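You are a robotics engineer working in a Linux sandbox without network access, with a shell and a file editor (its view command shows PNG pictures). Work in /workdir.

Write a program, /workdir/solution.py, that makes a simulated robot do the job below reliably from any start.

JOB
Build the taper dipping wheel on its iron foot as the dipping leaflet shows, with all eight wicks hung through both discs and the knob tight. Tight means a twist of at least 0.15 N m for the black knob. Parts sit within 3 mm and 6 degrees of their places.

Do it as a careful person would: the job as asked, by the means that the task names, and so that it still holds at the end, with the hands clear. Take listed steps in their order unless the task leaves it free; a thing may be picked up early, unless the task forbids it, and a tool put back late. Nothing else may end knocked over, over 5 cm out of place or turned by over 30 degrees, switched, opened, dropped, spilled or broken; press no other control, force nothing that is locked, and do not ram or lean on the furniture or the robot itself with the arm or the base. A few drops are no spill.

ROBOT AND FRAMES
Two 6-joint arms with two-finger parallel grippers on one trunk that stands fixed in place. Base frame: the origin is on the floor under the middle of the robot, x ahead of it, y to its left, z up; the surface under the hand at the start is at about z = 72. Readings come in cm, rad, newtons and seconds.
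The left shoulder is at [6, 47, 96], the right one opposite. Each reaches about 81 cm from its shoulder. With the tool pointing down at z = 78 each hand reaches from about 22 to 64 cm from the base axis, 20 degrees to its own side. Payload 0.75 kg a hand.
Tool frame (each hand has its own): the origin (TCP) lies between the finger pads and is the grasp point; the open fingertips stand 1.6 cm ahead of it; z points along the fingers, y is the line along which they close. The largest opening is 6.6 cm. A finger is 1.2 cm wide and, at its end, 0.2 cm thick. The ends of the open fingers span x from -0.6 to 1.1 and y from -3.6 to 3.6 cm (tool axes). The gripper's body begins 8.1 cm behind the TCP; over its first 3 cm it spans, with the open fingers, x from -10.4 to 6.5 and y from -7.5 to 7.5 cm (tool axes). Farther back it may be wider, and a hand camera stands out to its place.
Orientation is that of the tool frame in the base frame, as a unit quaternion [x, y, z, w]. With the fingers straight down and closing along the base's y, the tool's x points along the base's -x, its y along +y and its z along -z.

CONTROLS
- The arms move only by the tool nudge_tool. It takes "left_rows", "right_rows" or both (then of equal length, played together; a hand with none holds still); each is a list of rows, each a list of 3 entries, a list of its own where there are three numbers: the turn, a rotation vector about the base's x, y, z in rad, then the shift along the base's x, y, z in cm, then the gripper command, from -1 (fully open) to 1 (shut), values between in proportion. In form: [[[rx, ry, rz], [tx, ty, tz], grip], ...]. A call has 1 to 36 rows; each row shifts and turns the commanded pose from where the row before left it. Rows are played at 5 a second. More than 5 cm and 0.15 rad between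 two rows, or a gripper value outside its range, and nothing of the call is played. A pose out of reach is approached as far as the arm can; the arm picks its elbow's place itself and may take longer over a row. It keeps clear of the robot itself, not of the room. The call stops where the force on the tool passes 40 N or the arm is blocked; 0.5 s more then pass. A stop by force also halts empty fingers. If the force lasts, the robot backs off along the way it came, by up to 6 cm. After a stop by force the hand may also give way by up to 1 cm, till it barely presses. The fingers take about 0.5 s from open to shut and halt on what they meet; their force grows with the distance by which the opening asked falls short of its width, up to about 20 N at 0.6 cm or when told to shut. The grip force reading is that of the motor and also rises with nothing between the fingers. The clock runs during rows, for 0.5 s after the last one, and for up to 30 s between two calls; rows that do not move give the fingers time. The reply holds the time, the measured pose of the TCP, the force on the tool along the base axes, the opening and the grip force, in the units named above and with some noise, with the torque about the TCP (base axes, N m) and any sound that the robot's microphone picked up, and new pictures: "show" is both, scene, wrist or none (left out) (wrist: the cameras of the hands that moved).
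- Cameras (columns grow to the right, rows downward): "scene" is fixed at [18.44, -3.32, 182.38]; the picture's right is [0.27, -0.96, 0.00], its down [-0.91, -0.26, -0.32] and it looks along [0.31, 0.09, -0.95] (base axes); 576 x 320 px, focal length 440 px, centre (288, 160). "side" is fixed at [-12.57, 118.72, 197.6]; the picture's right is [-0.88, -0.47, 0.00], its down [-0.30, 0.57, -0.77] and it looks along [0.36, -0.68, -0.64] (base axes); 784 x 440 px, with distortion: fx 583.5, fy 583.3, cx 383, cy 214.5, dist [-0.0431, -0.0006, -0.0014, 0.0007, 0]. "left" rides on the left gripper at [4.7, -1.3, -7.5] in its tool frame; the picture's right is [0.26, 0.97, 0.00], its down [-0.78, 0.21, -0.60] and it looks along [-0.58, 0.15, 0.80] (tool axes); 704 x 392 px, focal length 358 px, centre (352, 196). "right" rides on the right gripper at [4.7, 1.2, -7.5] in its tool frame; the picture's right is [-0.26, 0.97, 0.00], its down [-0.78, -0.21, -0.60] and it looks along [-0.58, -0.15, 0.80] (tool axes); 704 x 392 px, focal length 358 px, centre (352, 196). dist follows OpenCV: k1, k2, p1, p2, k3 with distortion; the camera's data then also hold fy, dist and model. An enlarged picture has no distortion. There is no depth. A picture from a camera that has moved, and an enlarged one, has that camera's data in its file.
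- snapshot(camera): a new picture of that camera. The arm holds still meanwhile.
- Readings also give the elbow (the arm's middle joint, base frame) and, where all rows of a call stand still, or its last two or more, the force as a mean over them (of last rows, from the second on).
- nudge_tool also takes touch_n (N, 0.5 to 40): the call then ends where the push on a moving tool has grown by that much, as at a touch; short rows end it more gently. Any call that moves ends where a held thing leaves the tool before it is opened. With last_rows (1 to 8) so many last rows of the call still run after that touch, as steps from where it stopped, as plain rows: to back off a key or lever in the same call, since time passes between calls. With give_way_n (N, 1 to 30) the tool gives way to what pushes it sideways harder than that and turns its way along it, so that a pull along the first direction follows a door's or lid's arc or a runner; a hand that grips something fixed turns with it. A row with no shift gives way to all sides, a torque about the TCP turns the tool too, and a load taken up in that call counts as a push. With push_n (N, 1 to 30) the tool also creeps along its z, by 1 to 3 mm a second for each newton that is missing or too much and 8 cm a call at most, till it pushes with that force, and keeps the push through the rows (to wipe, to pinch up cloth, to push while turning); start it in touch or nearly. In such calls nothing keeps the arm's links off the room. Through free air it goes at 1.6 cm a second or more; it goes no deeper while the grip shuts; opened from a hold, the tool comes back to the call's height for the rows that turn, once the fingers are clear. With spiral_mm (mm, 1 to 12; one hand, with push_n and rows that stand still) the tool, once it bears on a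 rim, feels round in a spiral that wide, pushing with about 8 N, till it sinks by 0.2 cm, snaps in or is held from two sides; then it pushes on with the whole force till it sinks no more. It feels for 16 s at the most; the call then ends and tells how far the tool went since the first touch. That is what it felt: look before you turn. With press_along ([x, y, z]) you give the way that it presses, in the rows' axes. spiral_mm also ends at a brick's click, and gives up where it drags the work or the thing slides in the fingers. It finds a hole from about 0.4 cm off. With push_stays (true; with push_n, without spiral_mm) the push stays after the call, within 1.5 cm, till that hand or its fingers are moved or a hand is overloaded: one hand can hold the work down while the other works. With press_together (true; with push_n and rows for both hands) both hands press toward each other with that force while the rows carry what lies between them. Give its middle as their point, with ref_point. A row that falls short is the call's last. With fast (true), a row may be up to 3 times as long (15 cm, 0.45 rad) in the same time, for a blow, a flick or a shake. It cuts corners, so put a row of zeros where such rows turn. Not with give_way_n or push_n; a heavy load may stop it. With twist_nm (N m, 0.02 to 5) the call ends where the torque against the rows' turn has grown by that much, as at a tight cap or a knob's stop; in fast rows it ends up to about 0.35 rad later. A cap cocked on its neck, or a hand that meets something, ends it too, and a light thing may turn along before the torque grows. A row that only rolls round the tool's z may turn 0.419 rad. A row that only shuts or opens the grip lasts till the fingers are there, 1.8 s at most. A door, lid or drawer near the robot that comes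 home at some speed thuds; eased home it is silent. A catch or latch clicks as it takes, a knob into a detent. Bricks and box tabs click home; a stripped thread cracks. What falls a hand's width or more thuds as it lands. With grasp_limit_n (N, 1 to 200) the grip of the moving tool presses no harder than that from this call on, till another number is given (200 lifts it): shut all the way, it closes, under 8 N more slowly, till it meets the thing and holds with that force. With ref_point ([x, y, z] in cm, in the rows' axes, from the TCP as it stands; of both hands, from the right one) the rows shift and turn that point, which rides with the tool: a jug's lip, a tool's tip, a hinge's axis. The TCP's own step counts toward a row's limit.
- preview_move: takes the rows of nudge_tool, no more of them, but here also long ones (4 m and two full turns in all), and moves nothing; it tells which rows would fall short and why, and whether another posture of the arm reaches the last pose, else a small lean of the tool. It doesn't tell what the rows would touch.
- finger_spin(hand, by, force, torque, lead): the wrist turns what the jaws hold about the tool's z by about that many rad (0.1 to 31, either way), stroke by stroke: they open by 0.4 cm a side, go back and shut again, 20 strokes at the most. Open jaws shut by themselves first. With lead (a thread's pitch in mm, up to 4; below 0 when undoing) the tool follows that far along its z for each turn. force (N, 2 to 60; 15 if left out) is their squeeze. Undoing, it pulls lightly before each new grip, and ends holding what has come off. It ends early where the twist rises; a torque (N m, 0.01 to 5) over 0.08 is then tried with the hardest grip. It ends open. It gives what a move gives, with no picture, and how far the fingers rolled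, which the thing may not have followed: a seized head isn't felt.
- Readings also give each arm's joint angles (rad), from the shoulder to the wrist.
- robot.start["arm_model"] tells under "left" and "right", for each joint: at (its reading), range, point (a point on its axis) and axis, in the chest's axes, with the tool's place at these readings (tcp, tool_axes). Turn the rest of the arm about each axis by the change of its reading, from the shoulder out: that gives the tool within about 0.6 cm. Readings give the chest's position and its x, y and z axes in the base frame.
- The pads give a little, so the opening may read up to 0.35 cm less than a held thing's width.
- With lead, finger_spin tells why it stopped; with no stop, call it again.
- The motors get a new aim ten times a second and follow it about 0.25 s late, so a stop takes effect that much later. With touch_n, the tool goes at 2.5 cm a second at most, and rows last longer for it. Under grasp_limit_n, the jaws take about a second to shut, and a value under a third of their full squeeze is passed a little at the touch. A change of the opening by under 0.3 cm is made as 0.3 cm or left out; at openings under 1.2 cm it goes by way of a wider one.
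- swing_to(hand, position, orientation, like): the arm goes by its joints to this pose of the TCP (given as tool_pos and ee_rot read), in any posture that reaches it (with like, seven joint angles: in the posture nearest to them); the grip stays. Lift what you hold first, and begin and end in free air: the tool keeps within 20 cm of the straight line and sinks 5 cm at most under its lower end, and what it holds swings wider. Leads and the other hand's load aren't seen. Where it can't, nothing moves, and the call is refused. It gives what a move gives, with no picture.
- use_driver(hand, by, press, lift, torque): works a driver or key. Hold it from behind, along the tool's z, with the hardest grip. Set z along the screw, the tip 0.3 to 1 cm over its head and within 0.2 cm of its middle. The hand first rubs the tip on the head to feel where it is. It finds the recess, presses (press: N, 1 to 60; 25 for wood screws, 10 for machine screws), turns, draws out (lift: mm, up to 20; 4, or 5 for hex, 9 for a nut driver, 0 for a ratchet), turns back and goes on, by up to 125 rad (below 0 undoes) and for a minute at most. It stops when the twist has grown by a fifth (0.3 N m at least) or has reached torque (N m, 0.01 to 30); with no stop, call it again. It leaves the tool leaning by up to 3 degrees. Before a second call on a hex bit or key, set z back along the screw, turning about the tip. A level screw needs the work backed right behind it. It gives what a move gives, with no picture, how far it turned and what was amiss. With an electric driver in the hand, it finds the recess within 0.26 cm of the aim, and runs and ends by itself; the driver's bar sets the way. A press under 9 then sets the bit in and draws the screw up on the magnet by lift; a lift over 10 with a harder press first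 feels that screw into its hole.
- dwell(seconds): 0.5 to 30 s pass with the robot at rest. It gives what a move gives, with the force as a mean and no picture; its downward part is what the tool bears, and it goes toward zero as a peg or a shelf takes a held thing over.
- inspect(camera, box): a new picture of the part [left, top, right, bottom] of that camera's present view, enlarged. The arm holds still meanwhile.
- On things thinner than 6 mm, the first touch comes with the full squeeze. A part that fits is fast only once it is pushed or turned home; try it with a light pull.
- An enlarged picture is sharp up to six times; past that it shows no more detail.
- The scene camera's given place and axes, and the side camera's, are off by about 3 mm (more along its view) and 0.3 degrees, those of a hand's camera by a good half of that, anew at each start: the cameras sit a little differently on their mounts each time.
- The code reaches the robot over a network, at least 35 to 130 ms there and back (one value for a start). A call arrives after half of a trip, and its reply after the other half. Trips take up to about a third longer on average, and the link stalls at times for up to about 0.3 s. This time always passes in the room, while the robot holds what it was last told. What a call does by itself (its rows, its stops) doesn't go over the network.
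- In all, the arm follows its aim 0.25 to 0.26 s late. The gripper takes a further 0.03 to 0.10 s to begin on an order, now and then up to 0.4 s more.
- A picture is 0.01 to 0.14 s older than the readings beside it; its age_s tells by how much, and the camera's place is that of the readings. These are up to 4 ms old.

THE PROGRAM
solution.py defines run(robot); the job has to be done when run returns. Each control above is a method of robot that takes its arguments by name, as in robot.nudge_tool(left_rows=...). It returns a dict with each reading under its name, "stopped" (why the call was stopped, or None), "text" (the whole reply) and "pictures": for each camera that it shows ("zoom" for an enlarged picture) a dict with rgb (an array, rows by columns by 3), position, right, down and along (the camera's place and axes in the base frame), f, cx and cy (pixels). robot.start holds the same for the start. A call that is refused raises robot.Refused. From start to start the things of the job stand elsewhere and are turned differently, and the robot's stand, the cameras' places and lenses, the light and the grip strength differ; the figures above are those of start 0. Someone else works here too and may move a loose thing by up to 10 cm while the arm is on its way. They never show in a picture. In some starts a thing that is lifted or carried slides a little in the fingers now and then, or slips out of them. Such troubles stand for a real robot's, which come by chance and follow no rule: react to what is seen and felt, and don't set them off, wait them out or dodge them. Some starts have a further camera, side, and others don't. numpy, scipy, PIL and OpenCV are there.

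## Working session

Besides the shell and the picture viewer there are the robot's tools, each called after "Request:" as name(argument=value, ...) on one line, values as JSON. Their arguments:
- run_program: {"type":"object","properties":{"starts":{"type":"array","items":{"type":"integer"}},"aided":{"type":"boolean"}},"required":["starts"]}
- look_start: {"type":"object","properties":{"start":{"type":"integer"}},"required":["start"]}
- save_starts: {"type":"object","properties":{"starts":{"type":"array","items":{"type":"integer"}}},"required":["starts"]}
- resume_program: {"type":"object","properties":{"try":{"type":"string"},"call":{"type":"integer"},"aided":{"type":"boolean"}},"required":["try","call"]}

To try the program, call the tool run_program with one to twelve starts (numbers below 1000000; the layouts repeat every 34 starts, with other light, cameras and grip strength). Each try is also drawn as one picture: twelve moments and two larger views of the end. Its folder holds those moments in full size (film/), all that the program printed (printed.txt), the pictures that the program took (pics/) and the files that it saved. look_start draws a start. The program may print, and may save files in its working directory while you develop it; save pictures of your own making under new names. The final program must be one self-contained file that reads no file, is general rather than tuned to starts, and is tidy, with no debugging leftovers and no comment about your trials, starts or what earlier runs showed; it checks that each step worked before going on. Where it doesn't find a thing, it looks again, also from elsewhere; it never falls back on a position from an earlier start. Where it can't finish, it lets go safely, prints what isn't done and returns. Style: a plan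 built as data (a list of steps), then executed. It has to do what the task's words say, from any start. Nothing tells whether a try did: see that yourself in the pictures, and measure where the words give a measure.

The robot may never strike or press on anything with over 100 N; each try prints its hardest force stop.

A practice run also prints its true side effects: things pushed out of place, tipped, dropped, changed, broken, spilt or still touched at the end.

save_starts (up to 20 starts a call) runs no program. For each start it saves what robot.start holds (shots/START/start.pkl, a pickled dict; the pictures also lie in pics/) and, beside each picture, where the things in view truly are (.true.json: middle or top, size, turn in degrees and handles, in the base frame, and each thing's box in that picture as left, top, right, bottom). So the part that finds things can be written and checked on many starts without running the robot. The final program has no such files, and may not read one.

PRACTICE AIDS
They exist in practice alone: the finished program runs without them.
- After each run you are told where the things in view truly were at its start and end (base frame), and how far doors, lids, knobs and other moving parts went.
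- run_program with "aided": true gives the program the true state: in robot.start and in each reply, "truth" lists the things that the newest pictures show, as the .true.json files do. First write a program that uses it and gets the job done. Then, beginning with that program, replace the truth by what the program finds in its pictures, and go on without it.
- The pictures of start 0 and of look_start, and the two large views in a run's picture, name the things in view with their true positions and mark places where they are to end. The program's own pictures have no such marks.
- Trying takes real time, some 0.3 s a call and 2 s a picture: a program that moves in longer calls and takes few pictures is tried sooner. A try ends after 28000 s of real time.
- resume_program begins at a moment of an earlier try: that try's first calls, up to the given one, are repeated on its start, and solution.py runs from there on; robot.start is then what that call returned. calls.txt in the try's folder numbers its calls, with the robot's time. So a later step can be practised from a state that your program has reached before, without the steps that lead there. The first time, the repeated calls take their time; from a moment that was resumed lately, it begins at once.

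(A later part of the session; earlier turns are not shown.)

```bash
cd /workdir && cat src/d_fit.py src/e_arm.py
```

```text
# ---------------------------------------------------------------- fitting shapes to pictures

EDGE_STEP = 2.5


@dataclass(eq=False)
class Body:
    """A shape at a pose.  What lies within its margin counts as hidden by it."""
    shape: Shape
    pose: np.ndarray
    margin: float = 0.08

    @property
    def middle(self):
        return carry(self.pose, self.shape.ball[0])


class Lens:
    """A pinhole camera at a pose.  Its screens ride with it: they are its own fingers."""

    def __init__(self, camera_pose, f, centre, size, screens=()):
        self.pose, self.f, self.centre, self.size = camera_pose, f, np.asarray(centre), np.asarray(size)
        self.screens = list(screens)

    @property
    def eye(self):
        return self.pose[:3, 3]

    def project(self, points):
        local = carry(inverse(self.pose), points)
        depth = np.maximum(local[..., 2], 0.5)
        return local[..., :2] / depth[..., None] * self.f + self.centre, depth

    def on_level(self, pixels, z):
        flat = (np.asarray(pixels, float) - self.centre) / self.f
        rays = np.concatenate([flat, np.ones(flat.shape[:-1] + (1,))], -1) @ self.pose[:3, :3].T
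        return self.eye + rays * ((z - self.eye[2]) / np.minimum(rays[..., 2:], -1e-3))

    def inside(self, pixels, border=3):
        return ((pixels > border) & (pixels < self.size - 1 - border)).all(-1)

    def shows(self, points, others=()):
        """Which points lie in the picture, hidden neither by the other bodies nor by the screens."""
        seen = self.inside(self.project(points)[0])
        rays = unit(points - self.eye)
        for body, frame in [(b, b.pose) for b in others] + [(b, self.pose @ b.pose) for b in self.screens]:
            middle, radius = body.shape.ball
            toward = carry(frame, middle) - self.eye
            near = seen & (toward @ toward - np.maximum(rays @ toward, 0) ** 2 < (radius + body.margin) ** 2)
            if near.any():
                back = inverse(frame)
                eye, local = carry(back, self.eye), carry(back, points[near])
                seen[near] = ~np.any([solid.hides(eye, local, body.margin) for solid in body.shape.solids], axis=0)
        return seen

    def edges(self, body, others=(), pitch=5.0):
        """The rows of a body's edges that it shows, about `pitch` pixels apart."""
        eye = carry(inverse(body.pose), self.eye)
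        step = 2 ** (np.round(2 * np.log2(pitch * np.linalg.norm(eye) / self.f)) / 2)
        rows = body.shape.edges(eye, step)
        return rows[self.shows(carry(body.pose, rows[:, [0, 1, 6]]), [b for b in others if b is not body])]


class View(Lens):
    """A picture with its lens."""

    def __init__(self, picture, camera_pose, screens=()):
        self.rgb = cv2.GaussianBlur(np.asarray(picture["rgb"], np.float32)[..., :3], (0, 0), 0.8)
        super().__init__(camera_pose, picture["f"], [picture["cx"] - 0.5, picture["cy"] - 0.5],
                         self.rgb.shape[1::-1], screens)
        self.maps = {}

    def sample(self, pixels):
        grid = pixels.astype(np.float32).reshape(len(pixels), -1, 2)
        return cv2.remap(self.rgb, grid, None, cv2.INTER_LINEAR,
                         borderMode=cv2.BORDER_REPLICATE).reshape(pixels.shape[:-1] + (3,))

    def edge_maps(self, cell):
        """For eight directions, how surely an edge runs through each cell of the picture."""
        if cell not in self.maps:
            small = cv2.resize(self.rgb, None, fx=1 / cell, fy=1 / cell, interpolation=cv2.INTER_AREA)
            gain = np.sqrt(110 / (small.mean(2, keepdims=True) + 25)) / 8
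            dx, dy = cv2.Sobel(small, -1, 1, 0) * gain, cv2.Sobel(small, -1, 0, 1) * gain
            xx, xy, yy = (dx * dx).sum(2), (dx * dy).sum(2), (dy * dy).sum(2)
            layers = []
            for a in np.arange(8) * np.pi / 8:
                power = np.abs(xx * np.cos(a) ** 2 + 2 * xy * np.cos(a) * np.sin(a) + yy * np.sin(a) ** 2)
                layers.append(power / (power + (1.6 * EDGE_STEP) ** 2) * (power / (xx + yy + 1e-6)) ** 3)
            self.maps[cell] = np.array(layers, np.float32)
        return self.maps[cell]


class Trace:
    """The edge points of a body that one view shows."""

    def __init__(self, view, body, others=(), pitch=5.0):
        self.view, self.body = view, body
        self.rows = view.edges(body, others, pitch)
        self.worth = self.rows[:, 7]
        self.update()
        ahead = self.points + 0.01 * self.rows[:, 3:6] @ body.pose[:3, :3].T
        self.along = unit(view.project(ahead)[0] - self.pixels)
        self.normals, self.origin = self.along @ [[0, 1], [-1, 0]], self.pixels

    def update(self):
        self.points = carry(self.body.pose, self.rows[:, :3])
        self.pixels, self.depth = self.view.project(self.points)

    def search(self, reach):
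        """Finds the colour steps across each edge point, within reach (cm)."""
        half = int(np.clip(reach * self.view.f / np.median(self.depth), 4, 70)) + 2
        offsets = np.arange(-half, half + 1)
        across = self.origin[:, None] + offsets[:, None] * self.normals[:, None]
        profile = sum(self.view.sample(across + k * self.along[:, None]) for k in (-1.5, 0, 1.5)) / 3
        slope = np.linalg.norm(profile[:, 2:] - profile[:, :-2], axis=2) / 2
        slope *= np.sqrt(110 / (profile[:, 1:-1].mean(2) + 25))
        before, peak, after = slope[:, :-2], slope[:, 1:-1], slope[:, 2:]
        found = (peak > before) & (peak >= after) & self.view.inside(across[:, 2:-2], 1)
        self.offsets = offsets[2:-2] + np.clip(
            0.5 * (before - after) / np.minimum(before - 2 * peak + after, -1e-6), -0.5, 0.5)
        self.strength = found * peak ** 3 / (peak ** 3 + EDGE_STEP ** 3)

    def match(self, blur):
        """Each point's offset to its likeliest step (px), its weight and the width of the match."""
        moved = ((self.pixels - self.origin) * self.normals).sum(1)
        width = np.hypot(blur * self.view.f / self.depth, 0.6)
        miss = self.offsets - moved[:, None]
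        likely = self.strength * np.exp(-0.5 * (miss / width[:, None]) ** 2)
        index = np.arange(len(miss)), likely.argmax(1)
        return miss[index], likely[index], width

    def gradient(self):
        """How each point moves across its edge (px) when it is shifted in the base frame."""
        flat = (self.pixels - self.view.centre) / self.view.f
        local = np.c_[self.normals, -(self.normals * flat).sum(1)]
        return local @ self.view.pose[:3, :3].T * (self.view.f / self.depth)[:, None]


def agreement(view, body, others=(), blur=0.015):
    """The share of a body's edge points that lie on an edge of the picture, and their number."""
    trace = Trace(view, body, others)
    if len(trace.rows) < 4:
        return 0.0, 0.0
    trace.search(3 * blur)
    return trace.match(blur)[1] @ trace.worth / trace.worth.sum(), trace.worth.sum()


def fit(view, bodies, prior, reach, others=(), centre=None):
    """Moves the view and the bodies till their shapes lie on the picture's edges.

    `prior` is the joint covariance of their twists, the view's first, about the poses in `centre`.
    Returns the covariance that is left.
    """
    free = [view] + list(bodies)
    centre = centre or [thing.pose for thing in free]
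    information = np.linalg.inv(prior)
    everything = list(dict.fromkeys(list(bodies) + list(others)))
    for blur in [b for b in reach / 2 * 0.45 ** np.arange(8) if b > 0.012] + [0.008]:
        traces = [(k, Trace(view, body, everything)) for k, body in enumerate(bodies, 1)]
        traces = [(k, trace) for k, trace in traces if len(trace.rows) > 3]
        for _, trace in traces:
            trace.search(3 * blur)
        for _ in range(4):
            total = information.copy()
            pull = -information @ np.concatenate([between(a, b.pose) for a, b in zip(centre, free)])
            for k, trace in traces:
                trace.update()
                miss, weight, width = trace.match(blur)
                weight = weight * trace.worth / width ** 2
                gradient = trace.gradient()
                rows = np.c_[np.cross(gradient, trace.points - view.eye), -gradient,
                             np.cross(trace.points - trace.body.pose[:3, 3], gradient), gradient]
                slots = np.r_[0:6, 6 * k:6 * k + 6]
                total[np.ix_(slots, slots)] += rows.T @ (rows * weight[:, None])
                pull[slots] += rows.T @ (weight * miss)
            for thing, twist in zip(free, np.linalg.solve(total, pull).reshape(-1, 6)):
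                thing.pose = nudged(thing.pose, twist)
    return np.linalg.inv(total)


def best_shift(view, bodies, reach, others=(), grain=0.12):
    """Slides the bodies' outline over a picture.  Returns the best score and the shift (cm) that gives it."""
    traces = [Trace(view, body, list(bodies) + list(others), pitch=7.0) for body in bodies]
    pixels, normals, worths, depths = (np.concatenate([getattr(t, name) for t in traces])
                                       for name in ("pixels", "normals", "worth", "depth"))
    if len(pixels) < 8:
        return 0.0, np.zeros(3)
    depth = np.median(depths)
    cell = max(1.0, 2 ** (np.round(2 * np.log2(grain * view.f / depth)) / 2))
    half = int(reach * view.f / depth / cell) + 1
    bins = np.round(np.arctan2(normals[:, 1], normals[:, 0]) / np.pi * 8).astype(int) % 8
    spots = np.round((pixels + 0.5) / cell - 0.5).astype(int)
    padded = np.pad(view.edge_maps(cell), ((0, 0), (half + 1, half + 1), (half + 1, half + 1)), constant_values=0.1)
    score = np.zeros((2 * half + 1,) * 2, np.float32)
    for k, (u, v), worth in zip(bins, spots + 1, worths):
        score += worth * padded[k, v:v + 2 * half + 1, u:u + 2 * half + 1]
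    grid = np.arange(-half, half + 1) / half
    score *= (1 - 0.1 * (grid ** 2 + grid[:, None] ** 2)) / worths.sum()
    v, u = np.unravel_index(score.argmax(), score.shape)
    return float(score[v, u]), view.pose[:3, :2] @ [u - half, v - half] * cell * depth / view.f


# ---------------------------------------------------------------- the arm's build

SHOULDER = np.array([6.0, 47.0, 96.0])
UPPER_ARM, FOREARM, WRIST_TO_TCP = np.array([5.96, 0.0, 30.0]), 30.0, 19.98
JOINT_LOW = np.array([-2.0, -1.5, 0.50, -2.8, 0.22, -2.9])
JOINT_HIGH = np.array([2.0, 1.19, 2.85, 2.8, 2.10, 2.9])
OPEN = 6.6
PINCH = np.array([0.39, 0.0, 1.3])
FINGERTIPS = np.array([[0.88, 0.04, 1.78], [-0.11, 0.0, 1.68]])


class Linkage:
    """The kinematics of one arm: waist, shoulder, elbow, forearm roll, wrist pitch and wrist roll."""

    def __init__(self, side):
        self.sign = 1 if side == "right" else -1
        self.base = SHOULDER * [1, -self.sign, 1]

    def frames(self, q):
        s = self.sign
        waist = shift(*self.base) @ turn_z(s * q[0])
        shoulder = waist @ turn_y(q[1])
        elbow = shoulder @ shift(*UPPER_ARM) @ turn_y(q[2])
        roll = elbow @ shift(z=FOREARM) @ turn_z(s * q[3])
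        pitch = roll @ turn_y(q[4])
        return waist, shoulder, elbow, roll, pitch, pitch @ turn_z(s * q[5]) @ shift(z=WRIST_TO_TCP)

    def tool(self, q):
        return self.frames(q)[5]

    def jacobian(self, q, point):
        """The twist about a point of the hand for each joint's turn."""
        frames = np.array(self.frames(q))
        axes = frames[np.arange(6), :3, [2, 1, 1, 2, 1, 2]] * np.array([self.sign, 1, 1, self.sign, 1, self.sign])[:, None]
        return np.c_[axes, np.cross(axes, point - frames[:, :3, 3])].T

    def solve(self, tool):
        """The joint angles for a pose of the tool; a pose out of reach gives a straight elbow."""
        x, y, z = tool[:3, 3] - WRIST_TO_TCP * tool[:3, 2] - self.base
        upper, crank = np.linalg.norm(UPPER_ARM), np.arctan2(UPPER_ARM[0], UPPER_ARM[2])
        bend = np.arccos(np.clip((x * x + y * y + z * z - upper ** 2 - FOREARM ** 2) / (2 * upper * FOREARM), -1, 1))
        waist = np.arctan2(y, x)
        lift = np.arctan2(np.hypot(x, y), z) - np.arctan2(FOREARM * np.sin(bend), upper + FOREARM * np.cos(bend))
        w = (turn_z(waist) @ turn_y(lift + bend))[:3, :3].T @ tool[:3, :3]
        return np.array([self.sign * waist, lift - crank, bend + crank, self.sign * np.arctan2(w[1, 2], w[0, 2]),
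                         np.arccos(np.clip(w[2, 2], -1, 1)), self.sign * np.arctan2(w[2, 1], -w[2, 0])])

    def weight(self, q):
        """The share of its largest gravity load that shoulder, elbow and wrist pitch bear."""
        frames = self.frames(q)
        out = frames[0][:3, 0]
        upper, fore, hand = unit(frames[2][:3, 3] - self.base) @ out, frames[2][:3, 2] @ out, frames[5][:3, 2] @ out
        return np.array([0.55 * upper + 0.35 * fore + 0.1 * hand, 0.75 * fore + 0.25 * hand, -frames[4][2, 0]])


def within_range(q, slack=0.0):
    return bool(np.all(q > JOINT_LOW - slack) and np.all(q < JOINT_HIGH + slack))


@functools.lru_cache(maxsize=None)
def hand_shape(sign, opening):
    """The gripper in its tool frame.  Its first two solids are the fingers; its edges are their tips'."""
    finger = np.array([[-0.12, 0, 1.69], [0.89, 0.03, 1.79], [-0.12, 0.22, 1.69], [0.89, 0.22, 1.79],
                       [-2.5, 0.62, -4.7], [3.0, 0.62, -4.7], [-2.5, 3.3, -4.7], [3.0, 3.3, -4.7],
                       [-1.7, 0.7, -7.1], [2.3, 0.7, -7.1], [-1.7, 3.4, -7.1], [2.3, 3.4, -7.1]])
    a, b = FINGERTIPS
    outline = np.array([a + 2.5 * np.array([0.19, 0.47, -1]), a, b, b + 4 * np.array([-0.353, 0.096, -1])])
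    fingers, outlines = ([(p + [0, opening / 2, 0]) * [1, side, 1] for side in (-1, 1)] for p in (finger, outline))
    shape = Shape(*map(Block, fingers), box((-2.3, 2.7), (-7.6, 7.6), (-9.8, -7.1)),
                  box((-2.8, 2.8), (-3.2, 3.2), (-22, -9.8)), box((-10.5, -2.3), (-4.4, 4.4), (-17, -9.6)),
                  box((2.7, 6.6), sorted((0.0, 2.7 * sign)), (-9.5, -7.6)))
    for points in outlines:
        for k in range(3):
            shape.line(points[k], points[k + 1])
    return shape


@functools.lru_cache(maxsize=None)
def fingertip_shape(sign, opening):
    shape = Shape()
    shape.lines = hand_shape(sign, opening).lines
    return shape
```

```bash
cd /workdir && cat src/f_belief.py src/g_hand.py
```

```text
# ---------------------------------------------------------------- what is believed

class Trouble(Exception):
    """A step did not go as it should."""


class Belief:
    """One joint covariance of the errors of arms and cameras and of the parts' poses."""

    def __init__(self):
        self.cov, self.members = np.zeros((0, 0)), []

    def enrol(self, member, cov):
        member.slot = slice(len(self.cov), len(self.cov) + len(cov))
        self.cov = block_diag(self.cov, cov)
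        self.members.append(member)

    def reset(self, member, cov):
        self.cov[member.slot] = self.cov[:, member.slot] = 0
        self.loosen(member, cov)

    def loosen(self, member, cov):
        self.cov[member.slot, member.slot] += cov

    def rows(self, links):
        rows = np.zeros((6, len(self.cov)))
        for member, block in links:
            rows[:, member.slot] = block
        return rows

    def learn(self, rows, prior, twists, left):
        """Takes in a fit that found these twists and narrowed their covariance from `prior` to `left`."""
        gain = np.linalg.solve(prior, rows @ self.cov).T
        self.cov -= gain @ (prior - left) @ gain.T
        self.cov = (self.cov + self.cov.T) / 2
        change = gain @ twists
        for member in self.members:
            member.correct(change[member.slot])


class Part(Body):
    """A thing of the job.  Its pose is None till it is found; in a hand it rides on the tool."""

    def __init__(self, name, kind):
        super().__init__(kind.shape, None)
        self.name, self.kind = name, kind
        self.holder = self.grip = None
        self.fitted = False

    def links(self):
        return [(self, both(self.pose))] + (self.holder.links(self.pose[:3, 3]) if self.holder else [])

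    def correct(self, twist):
        step = nudged(np.eye(4), twist)
        if self.holder:
            self.grip = self.grip @ step
            self.follow()
        elif self.pose is not None:
            self.pose = self.pose @ step

    def follow(self):
        self.pose = self.holder.tool @ self.grip


class Eye:
    """A camera, fixed or on a hand, with the error of its mount."""

    def __init__(self, name, picture, hand=None):
        self.name, self.hand, self.error = name, hand, np.zeros(6)
        self.f, self.centre, self.size = picture["f"], (picture["cx"], picture["cy"]), picture["rgb"].shape[1::-1]
        self.mount = inverse(self.carrier()) @ self.given(picture)

    @staticmethod
    def given(picture):
        u, _, v = np.linalg.svd(np.array([picture["right"], picture["down"], picture["along"]]).T)
        return pose(u @ v, picture["position"])

    def carrier(self):
        return self.hand.reading if self.hand else np.eye(4)

    def correct(self, change):
        self.error += change

    def links(self, lens):
        if self.hand:
            return [(self, both(self.hand.tool))] + self.hand.links(lens.eye)
        return [(self, np.eye(6))]

    def placed(self, mount, tool=None):
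        """The camera's true pose and its screens."""
        mount = nudged(mount, self.error)
        if not self.hand:
            return mount, []
        fingers = Shape(*self.hand.shape(self.hand.opening if tool is None else OPEN).solids[:2])
        return (self.hand.tool if tool is None else tool) @ mount, [Body(fingers, inverse(mount), 0.12)]

    def lens(self, tool=None):
        camera_pose, screens = self.placed(self.mount, tool)
        return Lens(camera_pose, self.f, self.centre, self.size, screens)

    def view(self, picture):
        return View(picture, *self.placed(inverse(self.carrier()) @ self.given(picture)))

    def looking(self, point, distance, elevation, azimuth):
        """The tool's pose at which the camera, level, sees a point between the open fingers."""
        along = np.array([np.cos(elevation) * np.cos(azimuth), np.cos(elevation) * np.sin(azimuth), -np.sin(elevation)])
        right = np.array([-np.sin(azimuth), np.cos(azimuth), 0])
        camera = pose(np.array([right, np.cross(along, right), along]).T, point - distance * along)
        return nudged(camera, np.r_[0.12 * right, 0, 0, 0]) @ inverse(self.mount)


# ---------------------------------------------------------------- driving an arm

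JITTER = spread(0.003, 0.07)
STIFFNESS = np.array([200.0, 200.0, 200.0, 30.0, 60.0, 20.0])
FOREARM_SHAPE = Shape(box((-2.6, 2.6), (-3.4, 3.4), (-3, FOREARM + 2)))
UPPER_ARM_SHAPE = Shape(box((-3, 7), (-4, 4), (-3, 33)))


class Drive:
    """Makes rows for joint angles.  It learns each joint's dead band and sag and leads the joint by them."""

    def __init__(self, linkage, q):
        self.linkage = linkage
        self.terms = 1e-3 * np.array([3.0, 1.0, 8.5, 3.5, 3.0, 3.5, 19.0, 22.0, 10.0, 3.0])
        self.cov = np.diag(np.r_[np.zeros(6), 1e-3 * np.array([0.8, 2, 1.5, 1, 1, 1, 3, 4, 3, 2])] ** 2)
        self.restart(q)

    def restart(self, q):
        self.sense = np.zeros(6)
        self.command = self.linkage.tool(q - self.lags(q) @ self.terms)
        self.cov[:6] = self.cov[:, :6] = 0
        self.cov[:6, :6] = spread(0.012, 0.5)

    def lags(self, q):
        """How far each joint rests from its aim, for each of the terms."""
        weight = self.linkage.weight(q)
        rows = np.c_[np.diag(-self.sense), np.zeros((6, 4))]
        rows[1, 6] = -self.sense[1] * abs(weight[0])
        rows[[1, 2, 4], [7, 8, 9]] = weight
        return rows

    def rows(self, q, path, grips, force=np.zeros(3)):
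        rows, self.sense = [], np.zeros(6)
        for goal, grip in zip(path, grips):
            twist = np.zeros(6)
            if np.any(goal != q):
                self.sense = np.clip(self.sense + (goal - q) / 0.0015, -1, 1)
                spring = self.linkage.jacobian(goal, self.command[:3, 3])[3:].T @ force / 100 / STIFFNESS
                aim = self.linkage.tool(goal - self.lags(goal) @ self.terms + spring)
                twist = between(self.command, aim)
                twist /= max(1, np.linalg.norm(twist[:3]) / 0.148, np.linalg.norm(twist[3:]) / 4.9)
                self.command, q = nudged(self.command, twist), goal
            rows.append([twist[:3].tolist(), twist[3:].tolist(), float(grip)])
        return rows

    def learn(self, q, goal):
        """Takes in where a move through free air has ended."""
        if np.abs(q - goal).max() > 0.25:
            return self.restart(q)
        back = np.linalg.pinv(self.linkage.jacobian(goal, self.command[:3, 3]))
        own = block_diag(self.command[:3, :3], np.eye(3))
        rows = np.c_[back @ own, self.lags(goal)]
        noise = back @ JITTER @ back.T + np.diag((0.001 + 0.012 * (1 - np.abs(self.sense))) ** 2)
        self.cov += np.diag(np.r_[np.full(3, 4e-4), np.full(3, 0.02), np.full(10, 2e-4)] ** 2)
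        gain = np.linalg.solve(rows @ self.cov @ rows.T + noise, rows @ self.cov).T
        change = gain @ (q - goal)
        self.cov -= gain @ rows @ self.cov
        self.command = nudged(self.command, own @ change[:6])
        self.terms += change[6:]


class Hand:
    """An arm with its gripper.  Its errors are joint offsets, flex under its weight and a shift of its base."""

    PRIOR = np.diag(np.r_[DEG * np.array([0.8, 0.7, 0.7, 2.5, 2.0, 2.5, 0.4, 0.4, 0.3]), 0.3, 0.2, 0.25] ** 2)

    def __init__(self, side, reply):
        self.side, self.linkage = side, Linkage(side)
        self.errors, self.load, self.grip = np.zeros(12), None, -1.0
        self.read(reply)
        self.drive = Drive(self.linkage, self.q)
        self.eye = Eye(side, reply["pictures"][side], self)

    def read(self, reply):
        self.reading = pose(Rotation.from_quat(reply[self.side + "_ee_rot"]).as_matrix(), reply[self.side + "_tool_pos"])
        self.q = self.linkage.solve(self.reading)
        roll = reply[self.side + "_joint angles"][4]
        if abs(wrap(self.q[3] - roll)) > np.pi / 2:
            self.q[3:] = wrap(self.q[3] + np.pi), -self.q[4], wrap(self.q[5] + np.pi)
        self.opening = reply[self.side + "_gripper_width"]
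        self.force = np.array(reply[self.side + "_wrist_force"])
        self.correct(np.zeros(12))

    def correct(self, change):
        self.errors += change
        self.tool = self.tool_at(self.q)
        if self.load:
            self.load.follow()

    def bias(self, q):
        return np.c_[np.eye(6), np.eye(6)[:, [1, 2, 4]] * self.linkage.weight(q)]

    def tool_at(self, q):
        return shift(*self.errors[9:]) @ self.linkage.tool(q + self.bias(q) @ self.errors[:9])

    def aim(self, tool):
        """The joint readings at which the tool truly has this pose."""
        q = self.linkage.solve(shift(*-self.errors[9:]) @ tool)
        return q - self.bias(q - self.errors[:6]) @ self.errors[:9]

    def links(self, point):
        return [(self, np.c_[self.linkage.jacobian(self.q, point) @ self.bias(self.q), np.eye(6)[:, 3:]])]

    def shape(self, opening):
        return hand_shape(self.linkage.sign, round(float(opening), 1))

    def bodies(self, q=None, opening=None):
        """The gripper, the forearm and the upper arm."""
        q = self.q if q is None else q
        frames = self.linkage.frames(q)
        return [Body(self.shape(self.opening if opening is None else opening), self.tool_at(q), 0.2),
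                Body(FOREARM_SHAPE, frames[2], 0.5), Body(UPPER_ARM_SHAPE, frames[1], 0.5)]

    def line(self, goal, start=None):
        """Joint angles along the straight way to a pose."""
        start = self.tool if start is None else start
        twist = between(start, goal)
        count = int(max(np.linalg.norm(twist[:3]) / 0.1, np.linalg.norm(twist[3:]) / 1.5)) + 1
        return [self.aim(nudged(start, twist * k / count)) for k in range(1, count + 1)]

    def paced(self, way, pace):
        """One set of joint angles for each row along a way, eased in and out."""
        way = np.array([self.q] + list(way))
        tools = [self.linkage.tool(q) for q in way]
        twists = np.array([between(a, b) for a, b in zip(tools, tools[1:])])
        lengths = np.max([np.linalg.norm(twists[:, :3], axis=1) / 0.125, np.linalg.norm(twists[:, 3:], axis=1) / 3.6,
                          np.abs(np.diff(way, axis=0)).max(1) / 0.18], axis=0) / pace + 1e-9
        for count in itertools.count(1):
            speeds = np.minimum(np.minimum(np.arange(count) + 1, count - np.arange(count)) / 3, 1)
            if speeds.sum() >= lengths.sum():
                break
        marks = np.cumsum(speeds) * lengths.sum() / speeds.sum()
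        return np.array([np.interp(marks, np.r_[0, np.cumsum(lengths)], joint) for joint in way.T]).T


def strain(q):
    """How awkward a posture is: near a straight elbow, a straight wrist or a joint's end."""
    near = np.maximum(1 - np.minimum(q - JOINT_LOW, JOINT_HIGH - q) / [0.3, 0.1, 0.5, 0.8, 0.35, 0.4], 0)
    return near @ near + 0.12 * q[3] ** 2 + 0.03 * q[5] ** 2
```

```bash
cd /workdir && cat src/h_shop.py src/i_kinds.py dev/hooks.py dev/x_survey.py dev/lib.py build.py
```

```text
# ---------------------------------------------------------------- moving and looking

VIEW_NOISE = spread(0.1 * DEG, 0.045)
SEEN = 0.5
BUMPS = [(0, 0), (0.08, 0), (0.16, 0), (0.16, 0.2), (0.26, 0), (0.3, 0.35), (0.4, 0.1), (0.5, 0.6), (0.7, 0.8)]


class Shop:
    """The robot at its bench: it moves the hands clear of things and measures where things are."""

    def __init__(self, robot, parts):
        self.robot, self.parts, self.belief = robot, parts, Belief()
        self.left, self.right = self.hands = [Hand(side, robot.start) for side in ("left", "right")]
        self.scene = Eye("scene", robot.start["pictures"]["scene"])
        self.fences, self.table = [], TABLE
        for hand in self.hands:
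            self.belief.enrol(hand, Hand.PRIOR)
            self.belief.enrol(hand.eye, spread(0.15 * DEG, 0.18))
        self.belief.enrol(self.scene, spread(0.35 * DEG, (0.35, 0.35, 0.6)))
        for part in parts:
            self.belief.enrol(part, spread(0.1, 1.0))

    def call(self, control, **arguments):
        reply = getattr(self.robot, control)(**arguments)
        for hand in self.hands:
            if hand.side + "_tool_pos" in reply:
                hand.read(reply)
        return reply

    def other(self, hand):
        return self.left if hand is self.right else self.right

    def known(self, *left_out):
        return [part for part in self.parts if part.pose is not None and part not in left_out]

    def play(self, hand, path, grips=None, free=True, force=np.zeros(3), **options):
        """Plays one row for each set of joint angles.  Returns why it stopped, or None."""
        grips = [hand.grip] * len(path) if grips is None else grips
        hand.grip = grips[-1]
        rows = hand.drive.rows(hand.q, path, grips, force)
        for first in range(0, len(rows), 36):
            stopped = self.call("nudge_tool", **{hand.side + "_rows": rows[first:first + 36]}, **options)["stopped"]
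            if stopped:
                hand.drive.restart(hand.q)
                return stopped
        if free and hand.drive.sense.any():
            hand.drive.learn(hand.q, path[-1])
        return None

    def move(self, hand, way, pace=1.0, opening=None):
        """Moves through free air; the jaws go to the opening as it sets out."""
        if opening is not None:
            hand.grip = grip_for(opening)
        path = hand.paced(way, pace)
        stopped = self.play(hand, list(path) + [path[-1]])
        if stopped:
            raise Trouble(f"the {hand.side} hand was stopped: {stopped}")

    def jaws(self, hand, opening, rows=2):
        self.play(hand, [hand.q] * rows, [grip_for(opening)] * rows)

    def settle(self, hand, goal, point, tolerance=0.07, tries=6):
        """Brings the tool to a pose, till a point that rides with it is off by less than the tolerance."""
        local = carry(inverse(goal), point)
        for attempt in range(tries + 1):
            miss = carry(hand.tool, local) - point
            if attempt == tries or (np.hypot(*miss[:2]) < tolerance and abs(miss[2]) < 2 * tolerance
                                    and np.linalg.norm(between(hand.tool, goal)[:3]) < 0.8 * DEG):
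                return np.hypot(*miss[:2])
            self.move(hand, hand.line(goal), 0.5)

    def clearance(self, hand, q, opening, ignore=(), load=None, floor=None, arms=True):
        """How much room a posture leaves.  More is asked of what lies farther from the fingertips."""
        gripper, forearm, _ = hand.bodies(q, opening)
        movers = [gripper, forearm] + ([Body(load[0].shape, gripper.pose @ load[1])] if load else [])
        obstacles = [(b, 0.0) for b in self.known(hand.load, *ignore) + self.fences]
        if arms:
            obstacles += [(b, 2.0) for b in self.other(hand).bodies()]
        tip, least = carry(gripper.pose, PINCH), 5.0

        def asked(points):
            return np.minimum(0.1 + 0.05 * np.linalg.norm(points - tip, axis=1), 1.2)

        for mover in movers:
            skin = carry(mover.pose, mover.shape.skin)
            margin = asked(skin)
            least = min(least, (skin[:, 2] - (self.table + MAT if floor is None else floor) - margin).min())
            for obstacle, extra in obstacles:
                reach = obstacle.shape.ball[1] + extra + least + 1.2
                if np.linalg.norm(mover.middle - obstacle.middle) > mover.shape.ball[1] + reach:
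                    continue
                near = np.linalg.norm(skin - obstacle.middle, axis=1) < reach + 2
                if near.any():
                    theirs = carry(obstacle.pose, obstacle.shape.skin)
                    gaps = np.r_[obstacle.shape.distance(carry(inverse(obstacle.pose), skin[near])) - margin[near],
                                 mover.shape.distance(carry(inverse(mover.pose), theirs)) - asked(theirs)]
                    least = min(least, gaps.min() - extra)
            if least < -1:
                break
        return least

    def route(self, hand, goal, opening):
        """A way in joint space to a posture, arched as far as needed to clear things; None without one."""
        load = (hand.load, hand.load.grip) if hand.load else None
        ends = [min(self.clearance(hand, q, opening, load=load), 1.5) - 0.15 for q in (hand.q, goal)]
        count = int(np.abs(goal - hand.q) @ [30, 30, 20, 5, 10, 4]) + 8
        along = np.linspace(0, 1, count + 1)[1:, None]
        for rise, fold in BUMPS:
            arch = np.sin(np.pi / 2 * np.minimum(np.minimum(along, 1 - along) / 0.3, 1))
            travel = np.clip((along - 0.1) / 0.8, 0, 1) if rise else along
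            way = hand.q + travel * (goal - hand.q) + arch * [0, -rise, fold, 0, rise - fold, 0]
            way[:, 2] = np.minimum(way[:, 2], np.maximum(JOINT_HIGH[2], max(hand.q[2], goal[2])))
            way[:, 4] = np.clip(way[:, 4], min(JOINT_LOW[4], hand.q[4]), JOINT_HIGH[4] + 0.05)
            places = np.array([hand.tool_at(q)[:3, 3] for q in way])
            wanted = np.minimum(1.5, np.minimum(
                ends[0] + 0.15 * np.linalg.norm(places - hand.tool[:3, 3], axis=1),
                ends[1] + 0.15 * np.linalg.norm(places - places[-1], axis=1)))
            order = np.argsort(np.arange(count) % 4, kind="stable")
            if all(self.clearance(hand, way[k], opening, load=load) >= wanted[k] for k in order):
                return way
        return None

    def travel(self, hand, goal, opening=None):
        """Takes a hand to a posture; the other one gives way if it has to."""
        width = hand.opening if opening is None else max(opening, hand.opening)
        way = self.route(hand, goal, width)
        if way is None:
            self.park(self.other(hand))
            way = self.route(hand, goal, width)
        if way is None:
            raise Trouble(f"there is no clear way for the {hand.side} hand")
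        self.move(hand, way, 0.8 if hand.load else 1.0, opening)

    def park(self, hand):
        sign = hand.linkage.sign
        rest = hand.aim(shift(36, -36 * sign, self.table + 32) @ turn_z(0.35 * sign) @ turn_y(np.pi - 0.3))
        way = self.route(hand, rest, hand.opening)
        if way is None:
            raise Trouble(f"the {hand.side} hand has no clear way back")
        self.move(hand, way)

    def blockers(self, eye):
        return self.known() + [b for hand in self.hands if hand is not eye.hand for b in hand.bodies()]

    def vantage(self, hand, point, bodies, distance=24, elevations=(30, 40, 55), others=None, avoid=()):
        """A clear posture from which a hand's camera sees the bodies well, unlike the azimuths to avoid."""
        others = self.blockers(hand.eye) if others is None else others
        bearing = np.arctan2(*(point - hand.linkage.base)[1::-1])
        options = []
        for turn, (rank, elevation), far in itertools.product(
                DEG * np.arange(-75, 76, 15), enumerate(elevations), (0, 5)):
            tool = hand.eye.looking(point, distance + far, elevation * DEG, bearing + turn)
            q = hand.aim(tool)
            if within_range(q):
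                repeat = sum(max(0, 1 - abs(wrap(bearing + turn - a)) / (50 * DEG)) for a in avoid)
                options.append((strain(q) + 0.15 * rank + 0.06 * far + 0.1 * turn ** 2 + 2 * repeat, q, tool))
        best, least = None, np.inf
        for cost, q, tool in sorted(options, key=lambda option: option[0]):
            if cost >= least:
                break
            lens = hand.eye.lens(tool)
            bare = Lens(lens.pose, lens.f, lens.centre + 5000, lens.size + 10000)
            for body in bodies:
                whole = bare.edges(body, [b for b in bodies if b is not body], 8)[:, 7].sum()
                cost += 3 * (1 - lens.edges(body, others, 8)[:, 7].sum() / max(whole, 1)) / len(bodies)
            gripper = hand.bodies(q, OPEN)[0]
            skin = carry(gripper.pose, gripper.shape.skin)
            if cost < least and self.clearance(hand, q, OPEN, arms=False) > 1.0 and all(
                    b.shape.distance(carry(inverse(b.pose), skin)).min() > 4.5
                    for b in others if not isinstance(b, Part)):
                best, least = q, cost
        return best

    def picture(self, eye, points=None, border=1.0):
        """A view of the camera, enlarged round the points."""
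        if points is not None:
            lens = eye.lens()
            pixels, depth = lens.project(points)
            half = np.ptp(pixels, axis=0) / 2 + border * lens.f / np.median(depth)
            half = lens.size / 2 * max((2 * half / lens.size).max(), 1 / 5.8)
            if half[0] < 0.45 * lens.size[0]:
                middle = np.clip((pixels.min(0) + pixels.max(0)) / 2, half, lens.size - half)
                corners = [int(v) for v in np.r_[middle - half, middle + half]]
                return eye.view(self.call("inspect", camera=eye.name, box=corners)["pictures"]["zoom"])
        return eye.view(self.call("snapshot", camera=eye.name)["pictures"][eye.name])

    def doubts(self, eye, view, parts):
        """The rows that tie a view and parts to the belief, and the joint covariance of their twists."""
        rows = np.vstack([self.belief.rows(eye.links(view))] + [self.belief.rows(p.links()) for p in parts])
        noise = [VIEW_NOISE]
        for part in parts:
            sight = part.middle - view.eye
            noise.append(spread(0.1 * DEG, 0.012) + block_diag(
                np.zeros((3, 3)), np.outer(sight, sight) * (0.005 / part.kind.girth) ** 2))
        return rows, rows @ self.belief.cov @ rows.T + block_diag(*noise)

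    def study(self, eye, view, parts, reach=0.4):
        """Fits the parts to a view and learns from those that it shows.  Returns these."""
        others = self.blockers(eye)
        parts = [p for p in parts if p.pose is not None and view.edges(p, others)[:, 7].sum() > 12]
        while parts:
            things = [view] + parts
            centre = [thing.pose for thing in things]
            rows, prior = self.doubts(eye, view, parts)
            if reach > 0.4:
                view.pose = shift(*-best_shift(view, parts, reach, others)[1]) @ view.pose
            left = fit(view, parts, prior, min(reach, 0.6), others, centre)
            shares = [agreement(view, part, others)[0] for part in parts]
            twists = np.concatenate([between(a, b.pose) for a, b in zip(centre, things)])
            for thing, start in zip(things, centre):
                thing.pose = start
            surprise = twists @ np.linalg.solve(prior, twists)
            if min(shares) > SEEN and surprise < 40 + 10 * len(parts):
                self.belief.learn(rows, prior, twists, left)
                view.pose = nudged(view.pose, twists[:6])
                break
            parts.pop(int(np.argmin(shares)))
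        return parts

    def look(self, eye, parts, points=None, reach=0.4):
        if points is None:
            points = np.vstack([carry(p.pose, p.shape.corners) for p in parts])
        return self.study(eye, self.picture(eye, points, 0.6 + reach), parts, reach)

    def gauge_fingers(self, hand, view):
        """Finds how the camera sits on its hand from the fingertips in its picture."""
        tips = Body(fingertip_shape(hand.linkage.sign, round(hand.opening, 2)), hand.tool)
        rows = np.vstack([self.belief.rows([(hand.eye, both(hand.tool))]), self.belief.rows([])])
        prior = rows @ self.belief.cov @ rows.T + block_diag(spread(1e-3, 0.01), spread(0.003, 0.03))
        centre, screens, view.screens = [view.pose, tips.pose], view.screens, []
        view.pose = shift(*-best_shift(view, [tips], 0.6, grain=0.04)[1]) @ view.pose
        left = fit(view, [tips], prior, 0.2, centre=centre)
        good = agreement(view, tips)[0] > 0.7
        if good:
            self.belief.learn(rows, prior, np.r_[between(centre[0], view.pose), between(centre[1], tips.pose)], left)
        view.pose, view.screens = centre[0], screens
        return good


def grip_for(opening):
    return float(np.clip(1 - 2 * opening / OPEN, -1, 1))


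# ---------------------------------------------------------------- kinds of things

@dataclass(frozen=True, eq=False)
class Kind:
    """A shape, the radius that tells its scale in a picture, and where it is gripped."""
    shape: Shape
    girth: float
    width: float = 0.0
    ledge: float = 0.0
    square: bool = False


KINDS = {
    "foot": Kind(FOOT, 7.0, square=True),
    "rack": Kind(RACK, 4.0),
    "post": Kind(POST, 5.0, 1.4, 9.8, square=True),
    "red disc": Kind(RED, 5.6, 3.0, 0.85, square=True),
    "sleeve": Kind(SLEEVE, 1.4, 2.8, 2.0, square=True),
    "blue disc": Kind(BLUE, 5.6, 3.0, 0.9, square=True),
    "wick": Kind(WICK, 1.5, 1.48, WICK_SHANK + 0.25),
    "white keeper": Kind(WHITE, 4.6, 3.0, 0.55, square=True),
    "knob": Kind(KNOB, 1.4, 3.3, 1.55),
}


def new_parts():
    return [Part(name, kind) for name, kind in KINDS.items() for _ in range(8 if name == "wick" else 1)]
# ---- DEV HOOKS
import pickle,time,os,sys,traceback
np.set_printoptions(precision=2,suppress=True,linewidth=200)
LOG=dict(calls=[],notes=[],states=[]); TRUTH={}; DEV=dict(shop=None,n=0,draw=True)
TN={'square post':'post','red guide disc':'red disc','blue wick disc':'blue disc','wooden sleeve':'sleeve','white keeper disc':'white keeper','weighted wick':'wick','black knob':'knob','iron foot':'foot','wick rack board':'rack'}
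def _strip(r):
    r=dict(r); r['pictures']={k:{a:b for a,b in v.items() if a!='rgb'} for k,v in r.get('pictures',{}).items()}; return r
def _truth(r):
    if r.get('truth'):
        T={}
        for t in r['truth']:
            if t['name'] in TN: T.setdefault(TN[t['name']],[]).append(t)
        TRUTH.clear(); TRUTH.update(T)
def say(*a): print('[%d %.0fs]'%(DEV['n'],DEV.get('t',0)),*a,flush=True)
class Spy:
    def __init__(s,robot): s.robot=robot; s.start=robot.start; s.Refused=robot.Refused; LOG['start']=_strip(robot.start); _truth(robot.start)
    def __getattr__(s,name):
        def f(**kw):
            r=getattr(s.robot,name)(**kw); DEV['n']+=1; DEV['t']=r.get('t',DEV.get('t',0)); _truth(r)
            LOG['calls'].append((name,kw,_strip(r)))
            if r.get('stopped'): say('STOPPED',r['stopped'])
            if 'sound' in r['text'] or 'thud' in r['text'] or 'click' in r['text']: say('SOUND',[l for l in r['text'].splitlines() if 'sound' in l or 'thud' in l or 'click' in l])
            return r
        return f
def truth_err(p):
    if p.name not in TRUTH or p.pose is None: return None
    m=p.middle if p.name!='rack' else carry(p.pose,[0,0,5.42])
    if p.name in('wick','knob'): m=carry(p.pose,[0,0,{'wick':5.25,'knob':1.5}[p.name]])
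    t=min(TRUTH[p.name],key=lambda t:np.linalg.norm(m-t['centre']))
    return 'err %s yaw %.1f tilt %.1f/%s'%((m-t['centre']).round(2),wrap(yaw_of(p.pose)/DEG-t['yaw'],90),tilt_of(p.pose)/DEG,t.get('tilt'))
def overlay(view,bodies,others):
    im=np.clip(view.rgb,0,255).astype(np.uint8)[...,::-1].copy()
    for b in bodies:
        t=Trace(view,b,others)
        if len(t.rows)<4: continue
        t.search(0.05); w=t.match(0.015)[1]
        for (u,v),ww in zip(t.pixels,w): cv2.circle(im,(int(u*16),int(v*16)),10,(0,255,0) if ww>.3 else (255,0,255),-1,cv2.LINE_AA,4)
    return im
def dump_state(shop):
    d=dict(n=DEV['n'],cov=shop.belief.cov.copy(),table=shop.table,scene=shop.scene.error.copy(),hands=[],parts=[])
    for h in shop.hands: d['hands'].append(dict(errors=h.errors.copy(),eye=h.eye.error.copy(),mount=h.eye.mount,grip=h.grip,q=h.q.copy(),reading=h.reading.copy(),opening=h.opening,load=shop.parts.index(h.load) if h.load else None,drive={k:np.copy(v) for k,v in vars(h.drive).items() if k!='linkage'}))
    for p in shop.parts: d['parts'].append({k:(np.copy(v) if isinstance(v,np.ndarray) else v) for k,v in vars(p).items() if k not in('shape','kind','holder','slot')})
    return d
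def load_state(shop,d,readings=False):
    shop.belief.cov=d['cov'].copy(); shop.table=d['table']; shop.scene.error=d['scene'].copy()
    for p,e in zip(shop.parts,d['parts']): vars(p).update(e); p.holder=None
    for h,e in zip(shop.hands,d['hands']):
        h.errors=e['errors'].copy(); h.eye.error=e['eye'].copy(); h.eye.mount=e['mount']; h.grip=e['grip']; vars(h.drive).update({k:np.copy(v) for k,v in e['drive'].items()})
        h.load=shop.parts[e['load']] if e['load'] is not None else None
        if h.load: h.load.holder=h
        if readings: h.q=e['q'].copy(); h.reading=e['reading'].copy(); h.opening=e['opening']
        h.correct(np.zeros(12))
_init=Shop.__init__
def _i(s,*a,**k): _init(s,*a,**k); DEV['shop']=s
Shop.__init__=_i
_study=Shop.study
def _s(s,eye,view,parts,*a,**k):
    parts=list(parts); before={p:p.pose.copy() for p in parts if p.pose is not None}
    LOG['notes'].append(dict(kind='study',n=DEV['n'],eye=eye.name,parts=[s.parts.index(p) for p in parts],args=(a,k),state=dump_state(s)))
    t=time.process_time(); got=_study(s,eye,view,parts,*a,**k); others=s.blockers(eye)
    say('study',eye.name,'%.1fs'%(time.process_time()-t))
    for p in before:
        sh,n=agreement(view,p,others,.03); d=between(before[p],p.pose)
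        if n>12 or p in got: print('      %-12s %s share %.2f n %3d moved %s %.1fdeg  %s'%(p.name,'ok ' if p in got else 'NO ',sh,n,d[3:].round(2),np.linalg.norm(d[:3])/DEG,truth_err(p) or ''))
    if DEV['draw']:
        DEV['k']=DEV.get('k',0)+1
        cv2.imwrite('v%04d_%03d.jpg'%(DEV['n'],DEV['k']),overlay(view,list(before),others),[1,85])
    return got
Shop.study=_s
def logged(run):
    def f(robot):
        try: run(Spy(robot))
        except Exception: traceback.print_exc(file=sys.stdout)
        finally:
            say('cpu %.0f'%time.process_time())
            pickle.dump(LOG,open('log.pkl','wb'))
    return f
def run(robot):
    shop=Shop(robot,new_parts())
    shop.fences=[Body(Shape(box((-30,19),(-70,70),(0,88))),np.eye(4))]
    for hand in shop.hands:
        say(hand.side,shop.gauge_fingers(hand,hand.eye.view(robot.start['pictures'][hand.side])),hand.eye.error)
    shop.park(shop.left)
    for hand,spots in((shop.right,[(45,-28),(62,-25),(47,-2)]),(shop.left,[(47,30),(34,30),(47,6)])):
        for s in spots:
            P=np.r_[s,72.]
            q=shop.vantage(hand,P,[],42,(62,52))
            if q is None: say('none',s); continue
            shop.travel(hand,q)
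            say(hand.side,s,'miss mm',10*(hand.tool[:3,3]-hand.tool_at(q)[:3,3]),hand.drive.terms*1e3)
            v=shop.picture(hand.eye)
            LOG['notes'].append(dict(kind='survey',n=DEV['n'],eye=hand.side,state=dump_state(shop)))
        shop.park(hand)
    hand=shop.right; rng=np.random.default_rng(0)
    for k in range(6):
        goal=shift(*(rng.uniform(-3,3,3)+[44,-12,95]))@turn_z(.6)@turn_y(np.pi-.6)
        shop.travel(hand,hand.aim(goal)); P=goal[:3,3]; n=DEV['n']
        say('first',10*(hand.tool[:3,3]-P))
        for i in range(4):
            shop.move(hand,hand.line(goal),.5); say('   ',10*(hand.tool[:3,3]-P),between(goal,hand.tool)[:3]/DEG)
import glob,pickle,sys,os
for _f in sorted(glob.glob('/workdir/src/*.py')):
    exec(compile(open(_f).read(),_f,'exec'),globals())
np.set_printoptions(precision=3,suppress=True,linewidth=200)
def campose(p): 
    U,_,V=np.linalg.svd(np.array([p['right'],p['down'],p['along']]).T); return pose(U@V,p['position'])
def draw(view,bodies,others=(),k=1,path=None,crop=None):
    im=cv2.resize(np.clip(view.rgb,0,255).astype(np.uint8)[...,::-1],None,fx=k,fy=k,interpolation=cv2.INTER_CUBIC).copy()
    for b in bodies:
        t=Trace(view,b,list(bodies)+list(others))
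        if len(t.rows)<4: continue
        t.search(0.05); w=t.match(0.015)[1]
        for (u,v),ww in zip(t.pixels,w):
            cv2.circle(im,(int(((u+.5)*k-.5)*16),int(((v+.5)*k-.5)*16)),12,(0,255,0) if ww>.3 else (255,0,255),-1,cv2.LINE_AA,4)
    if crop is not None: im=im[int(crop[1]*k):int(crop[3]*k),int(crop[0]*k):int(crop[2]*k)]
    if path: cv2.imwrite(path,im)
    return im
def grid(ims,cols,path,w=704):
    h=int(w*392/704); out=[]
    for im in ims:
        s=min(w/im.shape[1],h/im.shape[0]); im=cv2.resize(im,None,fx=s,fy=s,interpolation=cv2.INTER_AREA if s<1 else cv2.INTER_CUBIC)
        c=np.zeros((h,w,3),np.uint8); c[:min(h,im.shape[0]),:min(w,im.shape[1])]=im[:h,:w]; out.append(c)
    while len(out)%cols: out.append(out[0]*0)
    cv2.imwrite(path,np.vstack([np.hstack(out[i:i+cols]) for i in range(0,len(out),cols)]))
"""build.py [dev MAIN.py | final]"""
import sys,glob
src=''.join(open(f).read() for f in sorted(glob.glob('/workdir/src/*.py')))
if sys.argv[1]=='dev':
    src+='\n\n'+open('/workdir/dev/hooks.py').read()
    for f in sys.argv[2:]: src+='\n\n'+open(f).read()
    src+='\n\nrun=logged(run)\n'
open('/workdir/solution.py','w').write(src)
compile(src,'solution.py','exec'); print(len(src.splitlines()),'lines')
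```

```bash
cd /workdir && ls runs/008_start0 runs/008_start0/pics | head -60; cat mont.py; python3 mont.py /tmp/m.png 3 660 runs/008_start0/pics/*_right.png runs/008_start0/pics/*_left.png runs/008_start0/pics/*_scene.png
```

```text
runs/008_start0:
calls.txt
film
film.png
log.pkl
pics
printed.txt
solution.py

runs/008_start0/pics:
000_left.json
000_left.png
000_right.json
000_right.png
000_scene.json
000_scene.png
000_side.json
000_side.png
004_right.json
004_right.png
006_right.json
006_right.png
009_right.json
009_right.png
013_left.json
013_left.png
015_left.json
015_left.png
018_left.json
018_left.png
import sys,cv2,numpy as np,os
# usage: mont.py out cols width files...
out=sys.argv[1]; cols=int(sys.argv[2]); w=int(sys.argv[3])
ims=[]
h=int(w*392/704)
for f in sys.argv[4:]:
    im=cv2.imread(f)
    s=min(w/im.shape[1],h/im.shape[0])
    im=cv2.resize(im,None,fx=s,fy=s,interpolation=cv2.INTER_AREA if s<1 else cv2.INTER_CUBIC)
    c=np.zeros((h,w,3),np.uint8); c[:min(h,im.shape[0]),:min(w,im.shape[1])]=im[:h,:w]
    cv2.putText(c,os.path.basename(f)[:-4],(3,14),0,0.5,(0,255,255),1)
    ims.append(c)
while len(ims)%cols: ims.append(np.zeros_like(ims[0]))
cv2.imwrite(out,np.vstack([np.hstack(ims[i:i+cols]) for i in range(0,len(ims),cols)]))
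```

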